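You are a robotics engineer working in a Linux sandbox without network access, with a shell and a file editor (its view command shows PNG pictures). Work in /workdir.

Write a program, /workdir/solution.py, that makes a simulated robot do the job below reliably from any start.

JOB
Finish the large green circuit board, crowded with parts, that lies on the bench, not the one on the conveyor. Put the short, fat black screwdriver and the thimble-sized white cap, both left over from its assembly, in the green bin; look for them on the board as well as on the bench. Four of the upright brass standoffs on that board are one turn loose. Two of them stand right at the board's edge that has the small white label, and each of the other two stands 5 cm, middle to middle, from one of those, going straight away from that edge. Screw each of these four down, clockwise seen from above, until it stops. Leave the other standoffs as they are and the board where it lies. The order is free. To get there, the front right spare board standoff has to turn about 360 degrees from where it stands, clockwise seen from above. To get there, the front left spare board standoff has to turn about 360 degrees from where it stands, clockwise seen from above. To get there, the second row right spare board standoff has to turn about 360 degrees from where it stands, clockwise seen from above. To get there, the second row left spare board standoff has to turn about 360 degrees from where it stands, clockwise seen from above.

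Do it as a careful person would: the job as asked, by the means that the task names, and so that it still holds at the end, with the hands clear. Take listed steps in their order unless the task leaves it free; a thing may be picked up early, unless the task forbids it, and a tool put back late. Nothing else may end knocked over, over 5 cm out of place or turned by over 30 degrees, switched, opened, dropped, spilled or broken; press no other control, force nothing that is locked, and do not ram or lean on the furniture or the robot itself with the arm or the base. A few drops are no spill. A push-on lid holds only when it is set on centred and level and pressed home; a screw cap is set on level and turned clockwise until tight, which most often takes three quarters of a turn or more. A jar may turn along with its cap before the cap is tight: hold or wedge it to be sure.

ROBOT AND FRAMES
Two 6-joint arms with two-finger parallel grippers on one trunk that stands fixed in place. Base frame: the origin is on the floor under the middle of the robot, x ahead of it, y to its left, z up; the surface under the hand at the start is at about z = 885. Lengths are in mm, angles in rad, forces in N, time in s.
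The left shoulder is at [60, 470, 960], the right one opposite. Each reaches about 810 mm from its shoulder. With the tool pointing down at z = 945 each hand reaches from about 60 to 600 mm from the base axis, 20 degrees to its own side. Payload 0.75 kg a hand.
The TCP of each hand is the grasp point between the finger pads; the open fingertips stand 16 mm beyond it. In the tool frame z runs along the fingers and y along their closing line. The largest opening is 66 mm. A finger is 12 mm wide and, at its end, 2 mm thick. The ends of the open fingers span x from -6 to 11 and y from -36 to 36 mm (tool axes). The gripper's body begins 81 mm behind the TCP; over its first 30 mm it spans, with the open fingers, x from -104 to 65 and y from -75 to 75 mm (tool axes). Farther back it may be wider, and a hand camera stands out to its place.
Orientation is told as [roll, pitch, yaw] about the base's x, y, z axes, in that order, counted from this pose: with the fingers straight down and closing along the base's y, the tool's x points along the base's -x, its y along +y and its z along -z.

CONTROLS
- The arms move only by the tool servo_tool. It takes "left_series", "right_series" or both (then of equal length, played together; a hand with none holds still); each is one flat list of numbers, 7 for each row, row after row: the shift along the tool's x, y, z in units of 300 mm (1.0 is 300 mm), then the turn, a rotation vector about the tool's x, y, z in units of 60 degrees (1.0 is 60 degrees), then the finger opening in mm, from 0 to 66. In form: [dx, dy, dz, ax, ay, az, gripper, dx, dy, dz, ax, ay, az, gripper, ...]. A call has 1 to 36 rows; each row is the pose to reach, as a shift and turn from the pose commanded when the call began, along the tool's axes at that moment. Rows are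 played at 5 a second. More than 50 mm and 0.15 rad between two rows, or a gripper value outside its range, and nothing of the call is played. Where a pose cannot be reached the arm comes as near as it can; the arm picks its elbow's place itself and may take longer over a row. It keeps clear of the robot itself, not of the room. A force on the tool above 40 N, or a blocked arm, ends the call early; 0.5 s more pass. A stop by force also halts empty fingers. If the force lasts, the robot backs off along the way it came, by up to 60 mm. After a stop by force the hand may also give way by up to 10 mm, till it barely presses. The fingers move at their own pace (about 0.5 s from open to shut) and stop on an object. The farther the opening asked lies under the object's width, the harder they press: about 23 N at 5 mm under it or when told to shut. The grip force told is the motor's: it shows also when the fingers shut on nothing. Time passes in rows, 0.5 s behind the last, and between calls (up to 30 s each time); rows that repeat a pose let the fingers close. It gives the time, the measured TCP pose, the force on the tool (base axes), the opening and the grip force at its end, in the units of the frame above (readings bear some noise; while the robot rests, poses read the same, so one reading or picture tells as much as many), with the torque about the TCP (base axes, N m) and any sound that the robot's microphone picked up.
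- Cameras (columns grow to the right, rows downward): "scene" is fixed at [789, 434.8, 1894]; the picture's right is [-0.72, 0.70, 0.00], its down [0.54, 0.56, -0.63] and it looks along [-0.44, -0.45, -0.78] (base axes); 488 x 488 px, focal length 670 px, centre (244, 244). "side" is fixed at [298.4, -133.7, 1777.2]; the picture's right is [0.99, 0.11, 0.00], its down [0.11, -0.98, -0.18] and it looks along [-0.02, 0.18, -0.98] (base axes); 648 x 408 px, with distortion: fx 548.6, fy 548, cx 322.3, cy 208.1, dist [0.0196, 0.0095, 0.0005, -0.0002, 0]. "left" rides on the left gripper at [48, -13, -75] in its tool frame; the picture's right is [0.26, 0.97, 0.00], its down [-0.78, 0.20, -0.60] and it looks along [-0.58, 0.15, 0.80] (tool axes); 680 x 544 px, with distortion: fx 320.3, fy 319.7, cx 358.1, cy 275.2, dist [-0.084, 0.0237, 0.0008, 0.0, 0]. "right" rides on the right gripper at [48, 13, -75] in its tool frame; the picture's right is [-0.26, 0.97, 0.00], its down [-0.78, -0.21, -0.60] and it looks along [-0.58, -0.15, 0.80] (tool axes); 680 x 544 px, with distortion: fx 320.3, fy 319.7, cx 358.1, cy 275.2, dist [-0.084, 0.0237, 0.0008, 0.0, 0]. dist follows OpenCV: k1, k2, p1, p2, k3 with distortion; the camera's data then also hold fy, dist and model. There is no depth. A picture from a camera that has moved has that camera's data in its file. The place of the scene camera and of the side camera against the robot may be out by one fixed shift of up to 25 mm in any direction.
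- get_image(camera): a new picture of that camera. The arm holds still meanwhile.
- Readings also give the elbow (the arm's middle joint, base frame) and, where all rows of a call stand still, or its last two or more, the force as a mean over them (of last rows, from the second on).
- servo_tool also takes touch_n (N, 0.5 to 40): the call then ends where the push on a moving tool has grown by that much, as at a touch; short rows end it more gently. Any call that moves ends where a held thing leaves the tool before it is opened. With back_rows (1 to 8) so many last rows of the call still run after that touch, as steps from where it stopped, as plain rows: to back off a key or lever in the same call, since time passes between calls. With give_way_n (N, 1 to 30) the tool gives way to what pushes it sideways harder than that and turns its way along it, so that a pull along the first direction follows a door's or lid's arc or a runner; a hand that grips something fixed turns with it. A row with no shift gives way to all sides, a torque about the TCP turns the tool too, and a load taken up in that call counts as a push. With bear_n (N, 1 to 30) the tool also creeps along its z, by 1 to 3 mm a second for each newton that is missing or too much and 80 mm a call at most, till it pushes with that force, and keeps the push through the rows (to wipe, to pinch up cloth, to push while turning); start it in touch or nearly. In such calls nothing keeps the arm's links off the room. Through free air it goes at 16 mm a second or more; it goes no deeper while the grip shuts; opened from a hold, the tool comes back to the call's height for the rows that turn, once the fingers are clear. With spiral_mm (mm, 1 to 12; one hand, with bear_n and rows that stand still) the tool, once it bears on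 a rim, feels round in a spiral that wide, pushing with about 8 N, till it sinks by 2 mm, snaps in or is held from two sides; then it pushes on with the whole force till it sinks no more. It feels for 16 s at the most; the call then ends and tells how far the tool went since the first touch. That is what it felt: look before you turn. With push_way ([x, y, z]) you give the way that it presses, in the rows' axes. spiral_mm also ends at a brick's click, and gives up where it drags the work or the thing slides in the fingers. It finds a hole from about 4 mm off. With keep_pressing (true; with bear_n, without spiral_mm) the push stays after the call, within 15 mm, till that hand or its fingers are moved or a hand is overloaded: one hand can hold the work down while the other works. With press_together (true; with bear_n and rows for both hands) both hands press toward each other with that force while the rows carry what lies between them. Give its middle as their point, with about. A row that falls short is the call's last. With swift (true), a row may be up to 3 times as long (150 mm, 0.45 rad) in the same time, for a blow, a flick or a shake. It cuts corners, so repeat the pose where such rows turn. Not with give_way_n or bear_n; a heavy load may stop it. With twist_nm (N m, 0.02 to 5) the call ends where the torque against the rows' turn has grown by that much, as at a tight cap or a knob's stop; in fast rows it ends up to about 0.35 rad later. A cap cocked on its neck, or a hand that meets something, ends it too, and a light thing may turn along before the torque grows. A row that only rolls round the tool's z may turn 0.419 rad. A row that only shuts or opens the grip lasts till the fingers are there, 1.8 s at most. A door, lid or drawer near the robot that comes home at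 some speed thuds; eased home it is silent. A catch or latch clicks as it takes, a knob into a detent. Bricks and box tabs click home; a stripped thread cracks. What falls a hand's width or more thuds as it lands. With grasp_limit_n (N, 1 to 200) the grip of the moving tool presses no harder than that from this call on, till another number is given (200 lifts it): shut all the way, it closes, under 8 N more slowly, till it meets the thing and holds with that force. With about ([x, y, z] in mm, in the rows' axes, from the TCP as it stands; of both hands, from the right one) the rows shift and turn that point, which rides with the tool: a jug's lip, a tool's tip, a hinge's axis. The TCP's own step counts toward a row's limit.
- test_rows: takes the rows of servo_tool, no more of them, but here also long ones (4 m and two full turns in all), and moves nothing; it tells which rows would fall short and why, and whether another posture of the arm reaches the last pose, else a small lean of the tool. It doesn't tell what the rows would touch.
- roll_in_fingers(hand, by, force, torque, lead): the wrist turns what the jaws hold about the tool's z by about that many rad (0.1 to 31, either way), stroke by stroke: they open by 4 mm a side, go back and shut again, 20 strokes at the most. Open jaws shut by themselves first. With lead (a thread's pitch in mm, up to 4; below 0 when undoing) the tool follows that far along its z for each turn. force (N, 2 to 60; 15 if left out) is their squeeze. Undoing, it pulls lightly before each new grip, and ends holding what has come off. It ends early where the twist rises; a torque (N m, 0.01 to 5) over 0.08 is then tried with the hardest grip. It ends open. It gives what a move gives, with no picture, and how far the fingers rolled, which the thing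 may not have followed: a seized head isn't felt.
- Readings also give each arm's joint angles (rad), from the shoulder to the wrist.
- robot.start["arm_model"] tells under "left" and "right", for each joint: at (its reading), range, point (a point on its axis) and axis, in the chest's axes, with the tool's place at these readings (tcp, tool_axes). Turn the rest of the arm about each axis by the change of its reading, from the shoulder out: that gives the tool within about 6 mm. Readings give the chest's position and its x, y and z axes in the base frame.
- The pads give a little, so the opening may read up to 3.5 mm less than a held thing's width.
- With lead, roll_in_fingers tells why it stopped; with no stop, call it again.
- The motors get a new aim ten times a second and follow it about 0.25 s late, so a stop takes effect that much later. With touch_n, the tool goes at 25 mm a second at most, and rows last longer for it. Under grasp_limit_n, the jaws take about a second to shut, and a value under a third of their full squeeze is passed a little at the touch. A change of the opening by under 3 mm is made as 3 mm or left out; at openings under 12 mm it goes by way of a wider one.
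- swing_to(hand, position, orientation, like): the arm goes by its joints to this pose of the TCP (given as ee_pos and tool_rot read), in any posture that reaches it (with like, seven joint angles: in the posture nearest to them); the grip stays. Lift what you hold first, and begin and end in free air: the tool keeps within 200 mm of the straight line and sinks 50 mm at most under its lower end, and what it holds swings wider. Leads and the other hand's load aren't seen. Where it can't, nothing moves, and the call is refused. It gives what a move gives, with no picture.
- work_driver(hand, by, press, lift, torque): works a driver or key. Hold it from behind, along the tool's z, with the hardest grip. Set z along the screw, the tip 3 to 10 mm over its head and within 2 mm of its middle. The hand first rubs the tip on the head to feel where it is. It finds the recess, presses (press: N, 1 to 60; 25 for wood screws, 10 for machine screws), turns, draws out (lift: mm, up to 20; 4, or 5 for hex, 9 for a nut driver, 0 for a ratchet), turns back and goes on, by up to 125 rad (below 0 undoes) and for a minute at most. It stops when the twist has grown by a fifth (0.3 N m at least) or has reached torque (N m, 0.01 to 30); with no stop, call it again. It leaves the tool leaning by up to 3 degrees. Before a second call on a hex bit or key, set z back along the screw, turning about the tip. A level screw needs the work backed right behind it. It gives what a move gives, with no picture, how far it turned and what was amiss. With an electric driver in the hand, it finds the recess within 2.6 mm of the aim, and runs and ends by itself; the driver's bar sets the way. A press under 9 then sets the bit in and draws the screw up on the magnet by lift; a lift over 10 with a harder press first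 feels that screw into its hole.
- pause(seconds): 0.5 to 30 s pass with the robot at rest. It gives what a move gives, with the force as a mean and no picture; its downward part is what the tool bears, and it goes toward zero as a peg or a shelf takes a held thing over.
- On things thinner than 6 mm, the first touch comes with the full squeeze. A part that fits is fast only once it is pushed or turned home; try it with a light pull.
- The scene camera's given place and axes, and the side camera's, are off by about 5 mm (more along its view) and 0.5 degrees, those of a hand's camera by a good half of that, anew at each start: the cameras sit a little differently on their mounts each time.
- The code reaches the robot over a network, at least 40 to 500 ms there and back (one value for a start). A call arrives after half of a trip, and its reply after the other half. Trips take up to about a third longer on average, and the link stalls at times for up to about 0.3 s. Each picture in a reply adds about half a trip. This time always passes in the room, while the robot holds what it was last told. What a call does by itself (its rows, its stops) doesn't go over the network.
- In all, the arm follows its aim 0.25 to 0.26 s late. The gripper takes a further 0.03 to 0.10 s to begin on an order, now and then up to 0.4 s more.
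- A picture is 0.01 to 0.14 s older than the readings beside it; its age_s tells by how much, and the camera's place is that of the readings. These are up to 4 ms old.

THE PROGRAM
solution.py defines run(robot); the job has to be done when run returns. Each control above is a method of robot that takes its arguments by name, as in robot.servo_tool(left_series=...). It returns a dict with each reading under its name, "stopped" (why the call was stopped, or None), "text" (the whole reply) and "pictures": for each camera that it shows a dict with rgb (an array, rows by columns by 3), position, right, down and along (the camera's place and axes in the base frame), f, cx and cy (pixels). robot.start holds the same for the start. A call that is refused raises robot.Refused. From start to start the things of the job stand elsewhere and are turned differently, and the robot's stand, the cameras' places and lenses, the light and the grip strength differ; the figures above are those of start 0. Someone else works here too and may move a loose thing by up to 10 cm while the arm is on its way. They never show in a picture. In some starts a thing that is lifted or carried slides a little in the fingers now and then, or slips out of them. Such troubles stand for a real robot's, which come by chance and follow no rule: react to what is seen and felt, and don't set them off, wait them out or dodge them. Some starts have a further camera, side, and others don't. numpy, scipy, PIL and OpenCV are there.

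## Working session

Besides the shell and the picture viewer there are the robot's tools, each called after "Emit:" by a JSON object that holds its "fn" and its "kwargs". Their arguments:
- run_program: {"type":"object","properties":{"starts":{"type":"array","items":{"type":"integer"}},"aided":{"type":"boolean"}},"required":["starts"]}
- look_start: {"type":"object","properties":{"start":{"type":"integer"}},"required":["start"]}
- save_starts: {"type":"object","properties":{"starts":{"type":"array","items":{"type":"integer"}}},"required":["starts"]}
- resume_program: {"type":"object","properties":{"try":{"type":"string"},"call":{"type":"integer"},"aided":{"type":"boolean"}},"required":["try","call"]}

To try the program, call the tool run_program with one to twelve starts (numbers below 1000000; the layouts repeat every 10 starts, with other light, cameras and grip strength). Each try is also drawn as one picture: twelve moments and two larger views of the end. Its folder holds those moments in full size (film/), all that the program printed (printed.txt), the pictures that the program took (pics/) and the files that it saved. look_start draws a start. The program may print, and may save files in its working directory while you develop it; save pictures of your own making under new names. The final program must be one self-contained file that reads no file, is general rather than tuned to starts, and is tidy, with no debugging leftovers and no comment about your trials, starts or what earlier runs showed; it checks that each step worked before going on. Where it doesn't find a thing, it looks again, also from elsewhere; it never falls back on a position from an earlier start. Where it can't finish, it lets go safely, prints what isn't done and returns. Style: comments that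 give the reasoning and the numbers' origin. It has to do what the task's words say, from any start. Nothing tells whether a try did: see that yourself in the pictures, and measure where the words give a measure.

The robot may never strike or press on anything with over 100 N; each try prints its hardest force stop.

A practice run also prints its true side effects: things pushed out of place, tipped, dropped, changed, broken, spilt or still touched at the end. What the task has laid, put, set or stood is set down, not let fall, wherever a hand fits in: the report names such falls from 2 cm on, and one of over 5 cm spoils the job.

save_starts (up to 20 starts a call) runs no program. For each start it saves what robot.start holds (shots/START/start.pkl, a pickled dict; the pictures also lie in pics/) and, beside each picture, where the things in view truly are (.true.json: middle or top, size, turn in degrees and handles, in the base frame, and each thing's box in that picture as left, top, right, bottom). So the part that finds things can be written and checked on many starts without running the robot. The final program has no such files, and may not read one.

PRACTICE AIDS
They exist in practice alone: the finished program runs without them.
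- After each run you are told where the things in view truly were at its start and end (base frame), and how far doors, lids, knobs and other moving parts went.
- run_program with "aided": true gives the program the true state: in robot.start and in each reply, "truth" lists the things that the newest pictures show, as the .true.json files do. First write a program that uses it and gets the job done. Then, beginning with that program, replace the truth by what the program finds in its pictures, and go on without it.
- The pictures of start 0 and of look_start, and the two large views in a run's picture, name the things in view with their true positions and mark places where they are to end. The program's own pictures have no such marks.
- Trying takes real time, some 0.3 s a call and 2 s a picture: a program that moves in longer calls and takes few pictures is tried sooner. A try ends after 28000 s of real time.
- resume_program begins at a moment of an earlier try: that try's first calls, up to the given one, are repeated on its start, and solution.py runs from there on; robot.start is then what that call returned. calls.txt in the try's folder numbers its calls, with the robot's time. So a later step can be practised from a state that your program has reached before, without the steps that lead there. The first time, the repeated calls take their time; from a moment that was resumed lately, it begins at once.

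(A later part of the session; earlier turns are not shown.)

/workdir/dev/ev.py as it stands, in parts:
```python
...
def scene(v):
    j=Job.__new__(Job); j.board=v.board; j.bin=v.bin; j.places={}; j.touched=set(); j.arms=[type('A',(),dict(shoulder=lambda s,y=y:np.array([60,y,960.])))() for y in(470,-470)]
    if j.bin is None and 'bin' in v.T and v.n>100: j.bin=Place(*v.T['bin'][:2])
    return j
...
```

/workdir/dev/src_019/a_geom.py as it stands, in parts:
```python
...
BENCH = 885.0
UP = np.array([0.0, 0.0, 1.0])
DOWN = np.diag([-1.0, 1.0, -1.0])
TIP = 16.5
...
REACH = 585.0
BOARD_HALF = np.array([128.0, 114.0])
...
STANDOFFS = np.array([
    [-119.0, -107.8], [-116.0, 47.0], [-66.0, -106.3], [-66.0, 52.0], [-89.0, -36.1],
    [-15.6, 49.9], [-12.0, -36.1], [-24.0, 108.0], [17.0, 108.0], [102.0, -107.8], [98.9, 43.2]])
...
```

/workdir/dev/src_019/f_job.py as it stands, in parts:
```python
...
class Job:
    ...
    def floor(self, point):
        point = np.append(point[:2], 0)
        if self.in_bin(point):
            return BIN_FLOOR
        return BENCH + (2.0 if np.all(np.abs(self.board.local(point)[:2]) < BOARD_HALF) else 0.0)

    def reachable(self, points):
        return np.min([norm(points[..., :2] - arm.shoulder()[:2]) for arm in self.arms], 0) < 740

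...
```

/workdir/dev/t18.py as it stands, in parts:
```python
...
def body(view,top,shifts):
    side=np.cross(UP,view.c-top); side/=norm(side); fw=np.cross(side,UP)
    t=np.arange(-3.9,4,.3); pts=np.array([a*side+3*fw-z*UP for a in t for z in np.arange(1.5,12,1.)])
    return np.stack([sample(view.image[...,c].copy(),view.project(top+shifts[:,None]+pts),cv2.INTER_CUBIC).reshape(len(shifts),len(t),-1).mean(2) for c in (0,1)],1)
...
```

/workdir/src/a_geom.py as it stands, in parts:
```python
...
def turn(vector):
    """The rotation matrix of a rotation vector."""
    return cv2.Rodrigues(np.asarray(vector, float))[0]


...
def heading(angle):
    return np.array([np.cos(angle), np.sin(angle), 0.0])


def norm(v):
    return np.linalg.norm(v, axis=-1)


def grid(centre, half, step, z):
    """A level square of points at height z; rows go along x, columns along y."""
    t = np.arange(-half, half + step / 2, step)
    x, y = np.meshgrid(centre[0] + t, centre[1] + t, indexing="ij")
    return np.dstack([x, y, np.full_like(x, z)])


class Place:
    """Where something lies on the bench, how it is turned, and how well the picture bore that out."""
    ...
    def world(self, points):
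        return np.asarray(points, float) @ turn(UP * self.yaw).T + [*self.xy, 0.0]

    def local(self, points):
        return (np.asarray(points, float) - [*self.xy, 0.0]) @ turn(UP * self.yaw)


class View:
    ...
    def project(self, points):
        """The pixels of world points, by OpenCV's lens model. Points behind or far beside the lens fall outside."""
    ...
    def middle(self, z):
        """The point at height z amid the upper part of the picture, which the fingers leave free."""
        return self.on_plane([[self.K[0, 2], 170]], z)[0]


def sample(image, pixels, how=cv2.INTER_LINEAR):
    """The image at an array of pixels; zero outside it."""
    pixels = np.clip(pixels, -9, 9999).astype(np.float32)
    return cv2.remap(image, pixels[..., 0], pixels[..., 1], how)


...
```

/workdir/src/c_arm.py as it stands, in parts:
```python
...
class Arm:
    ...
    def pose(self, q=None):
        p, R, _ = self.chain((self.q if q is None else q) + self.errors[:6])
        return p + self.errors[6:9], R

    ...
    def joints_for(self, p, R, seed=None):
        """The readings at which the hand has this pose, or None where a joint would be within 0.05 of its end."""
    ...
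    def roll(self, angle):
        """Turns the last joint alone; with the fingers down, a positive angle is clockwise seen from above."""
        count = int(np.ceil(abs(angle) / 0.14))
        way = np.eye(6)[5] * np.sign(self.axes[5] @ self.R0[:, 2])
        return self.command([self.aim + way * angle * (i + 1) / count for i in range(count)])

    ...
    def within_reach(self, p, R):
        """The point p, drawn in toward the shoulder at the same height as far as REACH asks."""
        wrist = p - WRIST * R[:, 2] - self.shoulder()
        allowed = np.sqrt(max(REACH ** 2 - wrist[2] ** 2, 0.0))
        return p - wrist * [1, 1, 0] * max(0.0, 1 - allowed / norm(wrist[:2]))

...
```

```bash
cd /workdir && cat > src/d_things.py <<'E'


# ================================================================================== seeing the bin and loose things

# Boxes are (u from, u to, v from, v to, top[, bottom]) in a thing's own frame, with heights above the bench.
# The bin is 163 x 106 x 44 mm. Its u runs from the cut-down front to the back.
BIN_FLOOR_HALF = np.array([72.0, 44.0])
BIN_FLOOR, BIN_RIM = BENCH + 3.0, BENCH + 44.0
BIN_BODY = [(-76, 47, 0), (75, 47, 0), (-80, 49, 30), (-23, 49, 44), (76, 49, 44)]  # the corners of one side
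BIN_FLANGE = (-23, 81.5, -52.3, 52.3, 44, 41)
BIN_WALLS = [(-81, -73, -49, 49, 30), (72, 82, -53, 53, 44), (-81, -50, -49, -44, 37), (-81, -50, 44, 49, 37),
             (-50, 82, -53, -44, 44), (-50, 82, 44, 53, 44)]
# The board's black parts look like the screwdriver's handle. With the bare board, the rows of other tall parts and
# the standoffs, they are also what the fingers have to miss.
BLACK_PARTS = [(-4, 24, -83, -53, 32), (-4, 23, 40, 98, 32), (57, 69, -8, 13, 18), (57, 69, -88, -67, 18)]
BOARD_PARTS = [(-128, 128, -114, 114, 5), (-128, -60, -114, 114, 28), (105, 128, -114, 114, 25),
               (70, 78, -114, 114, 20), *BLACK_PARTS, *[(u - 4, u + 4, v - 4, v + 4, 33) for u, v in STANDOFFS]]
# The screwdriver's profile as (u, radius), from the butt over belly, neck and collar to the tip of the blade.
PROFILE = [(-19.5, 10.0), (-17, 15.0), (-11, 17.8), (-1, 18.0), (8, 16.8), (18, 13.2), (22, 12.8), (25, 13.5),
           (28, 13.0), (28, 3.0), (73, 3.0)]
HANDLE_AXIS = 16.5  # above what it lies on
# The cap is a drum 9 mm in radius and 11 high, with a knob on it that is 4.7 in radius and ends at 18.


def corners(u0, u1, v0, v1, top, bottom=0.0):
    return np.array(list(itertools.product((u0, u1), (v0, v1), (BENCH + bottom, BENCH + top))))


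BIN_SOLIDS = [[(u, side * v, BENCH + z) for u, v, z in BIN_BODY for side in (-1, 1)], corners(*BIN_FLANGE)]


def circle(radius):
    return radius * np.array([heading(angle) for angle in np.arange(16) * np.pi / 8])


def disc(radius):
    size = 2 * int(round(radius)) + 1
    return cv2.getStructuringElement(cv2.MORPH_ELLIPSE, (size, size))


class Patch:
    """A level square at height z as a view shows it, in cells of `step` mm, so that things have their true size.

    grey marks cells without colour or blown out, white is their brightness (low for coloured cells), and seen marks
    those that are in the picture, not behind the hand, and looked at within 60 degrees of straight down.
    """

    def __init__(self, view, centre, half, step, z):
        self.view, self.step = view, step
        self.points = grid(centre, half, step, z)
        pixels = view.project(self.points)
        self.colour = sample(view.image, pixels)
        self.high, low = self.colour.max(2), self.colour.min(2)
        self.grey = (self.high - low < 0.06 + 0.14 * self.high) | (low > 0.85)
        self.white = np.where(self.grey, self.high, low)
        steep = norm(self.points[..., :2] - view.c[:2]) < 1.8 * (view.c[2] - z)
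        self.seen = steep & (sample(np.float32(~view.arm.hidden), pixels) > 0.9)

    def cells(self, points):
        """Where world points of any height appear in the patch."""
        eye, origin = self.view.c, self.points[0, 0]
        cast = eye + (points - eye) * (origin[2] - eye[2]) / (points[:, 2:] - eye[2])
        return (cast - origin)[:, :2] / self.step

    def covered(self, solids):
        """The cells that convex solids, given by their corners, cover."""
        canvas = np.zeros(self.points.shape[:2], np.uint8)
        for solid in solids:
            outline = cv2.convexHull(np.int32(np.round(16 * self.cells(solid)[:, ::-1])))
            cv2.fillConvexPoly(canvas, outline, 1, shift=4)
        return canvas

    def around(self, image, inner, outer):
        """The image's mean over a ring round each cell."""
        kernel = np.float32(disc(outer / self.step))
        hole = disc(inner / self.step) if inner else np.zeros((1, 1))
        kernel -= np.pad(hole, (len(kernel) - len(hole)) // 2)
        return cv2.filter2D(np.float32(image), -1, kernel / kernel.sum())

    def peaks(self, score, least, apart, count):
        """The points of the highest peaks of a score. A slight slope is added so that a plateau gives just one."""
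        score = score + 1e-7 * np.arange(len(score))[:, None] + 1e-9 * np.arange(len(score))
        cells = np.argwhere((score >= cv2.dilate(score, disc(apart / self.step))) & (score > least))
        cells = sorted(map(tuple, cells), key=lambda cell: -score[cell])
        return [self.points[cell] for cell in cells[:count]]


def wide_patch(view, step, z):
    """All of a view that is near enough to be of use."""
    return Patch(view, view.middle(z), min(1.2 * (view.c[2] - z), 330), step, z)


def best_of(places, least=-np.inf):
    return max((place for place in places if place.score > least), key=lambda place: place.score, default=None)


def fit_outline(view, evidence, solids, guess, z, size, band, stages):
    """Slides and turns a thing's outline till it has the thing's colour just inside and another just outside.

    evidence(patch) is 1 for that colour, -1 for any other and 0 where there is no telling, so a perfect fit scores 1.
    Each stage is (mm a cell, mm to search, degrees to try); among equal fits the nearest wins.
    """
    for step, reach, yaws in stages:
        patch, frame = Patch(view, guess.xy, size + reach, step, z), Patch(view, guess.xy, size, step, z)
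        signs, fits = np.float32(evidence(patch)), []
        shifts = grid([0, 0], reach, step, 0)
        for yaw in guess.yaw + np.radians(yaws):
            shape = frame.covered(map(Place(guess.xy, yaw).world, solids))
            inner, outer = shape - cv2.erode(shape, disc(band / step)), cv2.dilate(shape, disc(band / step)) - shape
            kernel = np.float32(inner / inner.sum() - outer / outer.sum()) / 2
            score = cv2.matchTemplate(signs, kernel, cv2.TM_CCORR) - 2e-4 * norm(shifts)
            cell = np.unravel_index(score.argmax(), score.shape)
            fits.append(Place(guess.xy + shifts[cell][:2], yaw, score[cell]))
        guess = best_of(fits)
    return guess


def bin_evidence(patch, board):
    """Green speaks for the bin. Dark may be a shadow or the screwdriver, and the board is green too: no telling."""
    red, green, blue = np.moveaxis(cv2.blur(patch.colour, (3, 3)), 2, 0)
    is_green = green > 1.2 * np.maximum(red, blue) + 0.03
    on_board = patch.covered([board.world(corners(-132, 132, -118, 118, 25))]) > 0
    return np.where(is_green, 1.0, np.where(patch.high < 0.45, 0.0, -1.0)) * (patch.seen & ~on_board)


def spot_bin(view, scene):
    """Fits the bin to the greenest areas. Its two ends look much alike, so each stage tries it both ways round."""
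    def evidence(patch):
        return bin_evidence(patch, scene.board)

    patch = wide_patch(view, 4.0, BIN_RIM)
    stages = [(3.0, 75, np.arange(0, 360, 6)), (2.0, 12, np.r_[-6:7:2, 174:187:2]), (1.0, 4, [-2, -1, 0, 1, 2, 180])]
    return best_of((fit_outline(view, evidence, BIN_SOLIDS, Place(point), BIN_RIM, 150, 6, stages)
                    for point in patch.peaks(patch.around(evidence(patch) > 0, 0, 60), 0.15, 90, 2)), 0.1)


def bin_in_place(view, scene):
    """Whether a view from over the bin, which shows only part of it, agrees with its place.

    It asks for green from 4 to 14 mm inside the outline and none as far outside. Gleam and the held thing account
    for up to an eighth against, so a fifth means that the bin has been moved.
    """
    patch = Patch(view, scene.bin.xy, 220, 1.0, BIN_RIM)
    shape = np.float32(patch.covered(map(scene.bin.world, BIN_SOLIDS)))
    inside = cv2.erode(shape, disc(4)) - cv2.erode(shape, disc(14))
    outside = cv2.dilate(shape, disc(14)) - cv2.dilate(shape, disc(4))
    agreement = bin_evidence(patch, scene.board) * (inside - outside)
    return np.sum(agreement < 0) < 0.2 * np.sum(agreement != 0)


def spot_screwdriver(view, scene):
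    """Fits the screwdriver to dark blobs that are as thick as its handle and end within its length."""
    def evidence(patch, gleam=0.0):
        fixed = patch.covered([scene.board.world(corners(*box)) for box in BLACK_PARTS]) > 0
        light = cv2.morphologyEx(patch.high, cv2.MORPH_OPEN, disc(gleam / patch.step))
        return np.where(patch.grey & (light < 0.52), 1.0 * ~fixed, -1.0) * patch.seen

    def fit(point):
        # The blade tells which way it points, once the streak of light along it is wiped out. Wiping blurs the
        # outline, so the handle alone, unwiped, then gives the exact place.
        stages = [(1.0, 16, np.arange(0, 360, 8)), (0.5, 2, np.arange(-6, 7, 2))]
        whole = fit_outline(view, lambda patch: evidence(patch, 2.5), solids, Place(point), z, 84, 4, stages)
        handle = fit_outline(view, evidence, solids[:-1], whole, z, 50, 4, [(0.5, 2, [0])])
        return Place(handle.xy, handle.yaw, (handle.score + whole.score) / 2)

    z = BENCH + 1.5 + HANDLE_AXIS  # between its heights on the bench, on the board and in the bin
    rings = [circle(radius)[:, ::-1] + [u, 0, z] for u, radius in PROFILE]
    solids = [np.vstack(pair) for pair in zip(rings, rings[1:])]
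    patch = wide_patch(view, 2.0, z)
    signs = evidence(patch)
    blobs = patch.around(signs, 0, 14) - patch.around(signs > 0, 32, 40)
    return best_of(map(fit, patch.peaks(blobs * scene.reachable(patch.points), 0.3, 25, 3)), 0.35)


def match_drawing(patch, drawing, shape, top, margin):
    """Where in a patch a smaller drawing of the cap fits best; top is the brightness that the drawing's 1 stands for.

    White on a pale bench shows only by its shading. Correlation out to `margin` cells round the shape finds that
    pattern however faint; the squared misfit within the shape rules out what is only like it in pattern.
    """
    drawing = cv2.GaussianBlur(drawing, (0, 0), 1.5)
    near, core = cv2.dilate(shape, disc(margin)), np.float32(cv2.erode(shape, disc(2)))
    likeness = np.nan_to_num(cv2.matchTemplate(patch.white, drawing, cv2.TM_CCOEFF_NORMED, mask=near), posinf=0.0)
    misfit = cv2.matchTemplate(patch.white * patch.grey / top, drawing, cv2.TM_SQDIFF, mask=core) / core.sum()
    score = likeness - 10 * misfit
    cell = np.unravel_index(score.argmax(), score.shape)
    return Place(patch.points[tuple(np.add(cell, len(drawing) // 2))], 0.0, score[cell])


def match_upright_cap(view, point, floor):
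    """Draws the standing cap as this view would show it, and matches that near a point.

    The knob's top is brightest. The sides are darker, the more so on dark ground, and a soft shadow lies round it.
    """
    patch, frame = (Patch(view, point, half, 0.5, floor + 18) for half in (24, 20))
    base = np.append(point[:2], floor)

    def drum(radius, low, high):
        return frame.covered([np.vstack([base + circle(radius) + height * UP for height in (low, high)])])

    shape, top = drum(9, 0, 11) | drum(4.7, 11, 18), np.median(frame.white[drum(3, 18, 18) > 0])
    ground = min(np.median(frame.white[cv2.dilate(shape, disc(6)) == 0]) / top, 0.95)
    drawing = ground * (1 - 0.4 * cv2.GaussianBlur(np.float32(drum(9, 0, 0)), (0, 0), 6))
    side, shoulder = 0.3 + 0.3 * ground, 0.65 + 0.18 * ground
    for *part, shade in ((9, 0, 11, side), (9, 11, 11, shoulder), (4.7, 11, 18, 0.62), (4.7, 18, 18, 1.0)):
        drawing[drum(*part) > 0] = shade
    return match_drawing(patch, drawing, shape, top, 6)


def spot_upright_cap(view, scene):
    """Tries each bright spot of the knob's size that has a darker, colourless ring round it."""
    patch = wide_patch(view, 1.0, BENCH + 19)
    pale = patch.grey & (patch.white > 0.4) & patch.seen
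    top = np.maximum(patch.around(patch.white, 0, 3), 0.1)
    ring = patch.around(patch.white * pale, 5, 8) / np.maximum(patch.around(pale, 5, 8), 0.01)
    contrast = (1 - ring / top) * (patch.around(pale, 0, 7) > 0.8) * (top > 0.7) * scene.reachable(patch.points)
    points = patch.peaks(contrast, 0.07, 6, 30)
    return best_of((match_upright_cap(view, point, scene.floor(point)) for point in points), 0.6)


def cap_surface():
    """Points a third of a millimetre apart all over the cap, about its middle, with normals and share of light."""
    faces = [((0, -9), (9, -9), (0, -1), 1.0), ((9, -9), (9, 2), (1, 0), 1.0), ((9, 2), (4.7, 2), (0, 1), 0.78),
             ((4.7, 2), (4.7, 9), (1, 0), 1.0), ((4.7, 9), (0, 9), (0, 1), 1.0)]
    rows = []
    for start, end, (out, up), light in faces:
        for radius, height in np.linspace(start, end, 34):
            for angle in np.linspace(0, 2 * np.pi, int(20 * radius) + 1):
                rows.append([*(radius * heading(angle) + height * UP), *(out * heading(angle) + up * UP), light])
    return np.split(np.array(rows), [3, 6], axis=1)


CAP_SURFACE = cap_surface()
# A cap that has slipped out of the fingers may stand on its head, or lie on its side pointing any way.
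FALLEN = [turn([np.pi, 0, 0])] + [turn(np.pi / 2 * heading(angle)) for angle in np.arange(20) * np.pi / 10]


def match_fallen_cap(view, point, floor, R):
    """Like match_upright_cap, for a cap turned by R. It is painted far points first, lit from above."""
    patch, frame = (Patch(view, point, half, 0.5, floor + 9) for half in (32, 22))
    points, normals, light = CAP_SURFACE
    points, normals = points @ R.T + [*point[:2], floor + 9], normals @ R.T
    facing = np.nonzero(((view.c - points) * normals).sum(1) > 0)[0]
    order = facing[np.argsort(-norm(points[facing] - view.c))]
    cells = tuple(np.clip(np.round(frame.cells(points[order])), 0, len(frame.points) - 1).astype(int).T)
    shape = np.zeros(frame.white.shape, np.uint8)
    shape[cells] = 1
    top = max(np.percentile(frame.white[shape > 0], 85), 0.1)
    ground = min(np.median(frame.white[cv2.dilate(shape, disc(8)) == 0]) / top, 0.95)
    footprint = frame.covered([circle(9) + [*point[:2], floor]])
    drawing = ground * (1 - 0.5 * cv2.GaussianBlur(np.float32(footprint), (0, 0), 8))
    side = 0.3 + 0.3 * ground
    drawing[cells] = light[order, 0] * (side + (1 - side) * np.maximum(normals[order, 2], -0.3))
    return match_drawing(patch, drawing, shape, top, 8)


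def spot_fallen_cap(view, scene):
    """Tries pale spots whose shading slopes in more than one direction, as on a small body and unlike at an edge.

    The board has many such spots, so it gets its own share of tries and cannot crowd out those on the bench.
    """
    patch = wide_patch(view, 1.0, BENCH + 12)
    pale = patch.grey & (patch.white > 0.3) & patch.seen
    slope = np.array(np.gradient(cv2.GaussianBlur(patch.white, (0, 0), 1.0))) * cv2.erode(np.uint8(pale), disc(2))
    down, across = slope / np.maximum(np.hypot(*slope), 0.06)
    a, b, c = (cv2.GaussianBlur(product, (0, 0), 7) for product in (down * down, across * across, down * across))
    score = (a * b - c * c) * (patch.around(pale, 0, 8) > 0.9) * (patch.around(patch.white, 0, 6) > 0.5)
    score *= scene.reachable(patch.points)
    board = np.all(np.abs(scene.board.local(patch.points)[..., :2]) < BOARD_HALF, -1)
    points = patch.peaks(score * ~board, 1e-4, 9, 5) + patch.peaks(score * board, 1e-4, 9, 4)
    return best_of((match_fallen_cap(view, point, scene.floor(point), R) for point in points for R in FALLEN), 0.7)


def spot_cap_in_bin(view, scene):
    """Within the bin's green walls, and off the screwdriver, a pale blob 14 mm across can only be the cap."""
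    patch = Patch(view, scene.bin.xy, 90, 1.0, BIN_FLOOR + 9)
    u, v = BIN_FLOOR_HALF
    inside = np.all([patch.covered([scene.bin.world(corners(-u, u, -v, v, z, z))]) for z in (12, 44)], 0)
    others = [place.world(corners(*box)) for thing, place in scene.places.items() if thing is not CAP
              for box in thing.boxes()]
    red, green, blue = np.moveaxis(cv2.blur(patch.colour, (3, 3)), 2, 0)
    pale = patch.grey & (green < 1.06 * np.maximum(red, blue)) & (green > 0.3)
    share = patch.around(pale & patch.seen & inside & (patch.covered(others) == 0), 0, 7)
    return best_of(Place(point, 0.0, 0.5) for point in patch.peaks(share, 0.65, 10, 1))


def spot_cap(view, scene):
    """The cap stands until the fingers have been at it. The looser searches are kept for after that."""
    found = spot_upright_cap(view, scene)
    if found is None and CAP in scene.touched:
        found = spot_fallen_cap(view, scene) or spot_cap_in_bin(view, scene)
    return found


class Thing:
    """A loose thing and the way to take it.

    balls (u, v, height, radius) stand in for its body, and hold is the point to take it at. bites are how far the
    fingertips may reach past that point, the best first. width is the range of openings that tell that it is held.
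    """

    def __init__(self, name, spot, balls, hold, bites, width, opening, force):
        self.name, self.spot, self.balls, self.hold = name, spot, np.array(balls, float), np.array(hold, float)
        self.bites, self.width, self.opening, self.force = bites, width, opening, force
        self.round = len(balls) == 1

    def boxes(self):
        return [(u - radius, u + radius, -radius, radius, z + radius + 3) for u, _, z, radius in self.balls]


# A thin cap gives in a grip, so it is held lightly; the knob alone, 9.4 mm thick, counts as a hold too.
CAP = Thing("cap", spot_cap, balls=[(0, 0, 9, 9)], hold=(0, 0, 7.0), bites=(4.0,),
            width=(7.0, 20.5), opening=34.0, force=10.0)
# The screwdriver is held hard at the belly, near its centre of weight; by the neck it would swing. The fingers
# open only 4 mm a side, as it may lie between tall parts.
SCREWDRIVER = Thing("screwdriver", spot_screwdriver,
                    balls=[(-5, 0, HANDLE_AXIS, 16.5), (5, 0, HANDLE_AXIS, 16), (16, 0, HANDLE_AXIS, 12),
                           *[(u, 0, HANDLE_AXIS, 3) for u in range(34, 71, 9)]],
                    hold=(8, 0, HANDLE_AXIS), bites=(11.0, 8.0, 5.0), width=(22.0, 39.0), opening=44.0, force=200.0)
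E
cat > src/e_plan.py <<'E'


# ===================================================================================== choosing grasps and releases

# A plan is (cost, p, R). Costs are in rad of lean: straight down is surest, and leaning the fingers outward is what
# buys reach. All else that makes a plan risky is priced against that.
PITCHES = np.radians(np.arange(0, 43, 3))       # about the closing line; more would lay the hand's body on the parts
BANKS = np.radians([0, -4, 4, -9, 9, -14, 14])  # across it, which is worse: the pads then meet the thing askew
RELEASE = 8.0                                   # how far the fingers open to let go; the bin has no room for more


def hand_points(width):
    """Points on the hand (tool frame): the tapering fingers, the front of the body, and the camera."""
    points = [[x, side * y, TIP - back]
              for back in range(0, 61, 5)
              for x in (-1.7 - 0.15 * back, 3.3, 8.3 + 0.2 * back)
              for y in (width / 2, width / 2 + 1.5 + 0.43 * back) for side in (-1, 1)]
    points += [[x, y, -81] for x in np.linspace(-104, 65, 8) for y in np.linspace(-75, 75, 7)]
    points += [[x, y, -70] for x in (35, 62) for y in (-30, 0, 30)]
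    return np.array(points)


def boxes_at(place, boxes):
    """A thing's boxes in the world, as (x, y, yaw, half length, half width, top)."""
    return [[*place.world([(u0 + u1) / 2, (v0 + v1) / 2, 0])[:2], place.yaw, (u1 - u0) / 2, (v1 - v0) / 2, BENCH + top]
            for u0, u1, v0, v1, top in boxes]


def clearances(points, boxes):
    """Each point's distance to the nearest box; negative inside one."""
    x, y, yaw, half_u, half_v, top = np.transpose(boxes)
    offset = ((points[:, :1] - x) + 1j * (points[:, 1:2] - y)) * np.exp(-1j * yaw)
    beyond = np.stack([np.abs(offset.real) - half_u, np.abs(offset.imag) - half_v, points[:, 2:] - top], -1)
    return (norm(np.maximum(beyond, 0)) + np.minimum(beyond.max(-1), 0)).min(1)


class Grip:
    """How a thing sits in the fingers (tool frame), and the pose at which it was taken.

    Closing centres the thing between the pads, so what offset it had along their closing line is dropped.
    """

    def __init__(self, thing, place, floor, p, R, width):
        self.thing, self.source, self.width = thing, (p, R), width
        self.pad = (place.world(thing.hold) + floor * UP - p) @ R * [1, 0, 1]
        self.body = (place.world(thing.balls[:, :3]) - place.world(thing.hold)) @ R + self.pad
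        self.axis, self.up = heading(place.yaw) @ R, UP @ R
        self.middle = (self.body[0] + self.body[-1] + (thing.balls[-1, 3] - thing.balls[0, 3]) * self.axis) / 2

    def laid(self, p, R):
        """Where the thing comes to lie if it is let go at this pose."""
        axis = R @ self.axis
        return Place(p + R @ self.pad - self.thing.hold[0] * axis, np.arctan2(axis[1], axis[0]))

    def tilt(self, R):
        """How far the cap is off upright, or the screwdriver off level, with the hand turned so."""
        if self.thing.round:
            return np.arccos(np.clip((R @ self.up)[..., 2], -1, 1))
        return np.abs(np.arcsin((R @ self.axis)[..., 2]))


def attitudes(yaws, thing, lean=0.0):
    """All (yaw, bank, pitch) to try with a pitch of at least `lean`, and their tool axes."""
    angles = np.array(list(itertools.product(yaws, BANKS[:1] if thing.round else BANKS, PITCHES[PITCHES >= lean])))
    return angles, Rotation.from_euler("ZXY", angles * [1, 1, -1]).as_matrix() @ DOWN


def choose(arm, costs, positions, turns, points, boxes, room, radii=0.0):
    """The cheapest of the poses that the arm reaches with the points (tool frame) clear of the boxes, or None.

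    The last 20 mm of reach cost up to 0.3, as the arm is least exact there. Each millimetre of clearance short of
    `room`, at the pose or on the way down to it, costs 0.05, and three times that under the 3 mm that the hand may be
    off. The boxes are drawn generously, so only 3 mm inside one is ruled out.
    """
    stretch = arm.stretch(positions, turns)
    costs = np.where(stretch < REACH - 2, costs + 0.015 * np.maximum(stretch - (REACH - 20), 0), np.inf)
    best, limit, boxes = None, 10.0, np.array(boxes)
    for i in np.argsort(costs):
        if costs[i] >= limit:
            break
        p, R = positions[i], turns[i]
        lift, placed = arm.within_reach(p + 50 * UP, R) - p, points @ R.T + p
        low = placed[:, 2] < BIN_RIM + room + 15
        margins = np.broadcast_to(radii, low.shape)[low]
        gap = room
        for share in (0, 0.3, 0.6):
            gap = (clearances(placed[low] + share * lift, boxes) - margins).min(initial=gap)
            cost = costs[i] + 0.05 * (room - gap) + 0.1 * max(3.0 - gap, 0.0)
            if gap < -3 or cost >= limit:
                break
        else:
            q = arm.joints_for(p, R)
            if q is not None and abs(q[5]) < 2.8:  # the last joint ends at 3.05; corrections need some of that
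                best, limit = (cost, p, R), cost
    return best


def cheapest(plans):
    return min(filter(None, plans), key=lambda plan: plan[0], default=None)


def plan_grasp(arm, thing, place, floor, boxes, lean=0.0, room=10.0):
    """Puts the middle of the pads (3.3 mm along the tool's x) on the hold, with the tips 1.5 mm off the floor or more.

    Of equal grasps it prefers the deeper bite, and the hand facing away from its shoulder, amid its range of roll.
    """
    yaws = np.radians(np.arange(0, 360, 15)) if thing.round else [place.yaw, place.yaw + np.pi]
    angles, turns = (np.concatenate([part] * len(thing.bites)) for part in attitudes(yaws, thing, lean))
    bites = np.repeat(thing.bites, len(angles) // len(thing.bites))
    hand, hold = hand_points(thing.opening), place.world(thing.hold) + floor * UP
    positions = hold - 3.3 * turns[:, :, 0] - (TIP - bites[:, None]) * turns[:, :, 2]
    positions[:, 2] = np.maximum(positions[:, 2], floor + 1.5 - (turns[:, 2] @ hand.T).min(1))
    out = hold - arm.shoulder()
    costs = angles[:, 2] + 2 * np.abs(angles[:, 1]) + 0.1 * (1 - np.cos(angles[:, 0] - np.arctan2(out[1], out[0])))
    return choose(arm, costs + 0.03 * (bites.max() - bites), positions, turns, hand, boxes, room)


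def plan_release(arm, grip, spot, yaws, floor, boxes):
    """Brings the held thing over a spot, with its lowest point or the fingers' 1 mm above the floor.

    Here the thing's tilt matters more than the hand's: it should be set down as it stood. Beyond 0.4 rad the cap
    would topple, and the screwdriver's high end would drop by 3 cm.
    """
    thing, hand = grip.thing, hand_points(grip.width + RELEASE)
    angles, turns = attitudes(yaws, thing)
    positions = np.append(spot[:2], 0) - turns @ grip.middle
    lowest = np.minimum((turns[:, 2] @ grip.body.T - thing.balls[:, 3]).min(1), (turns[:, 2] @ hand.T).min(1))
    positions[:, 2] = floor + 1.0 - lowest
    tilt = grip.tilt(turns)
    costs = 0.5 * angles[:, 2] + 2 * np.abs(angles[:, 1]) + 1.1 * tilt + 10 * (tilt > 0.4)
    radii = np.r_[np.zeros(len(hand)), thing.balls[:, 3]]
    return choose(arm, costs, positions, turns, np.vstack([hand, grip.body]), boxes, 12.0, radii)
E
```

```text
(no output)
```

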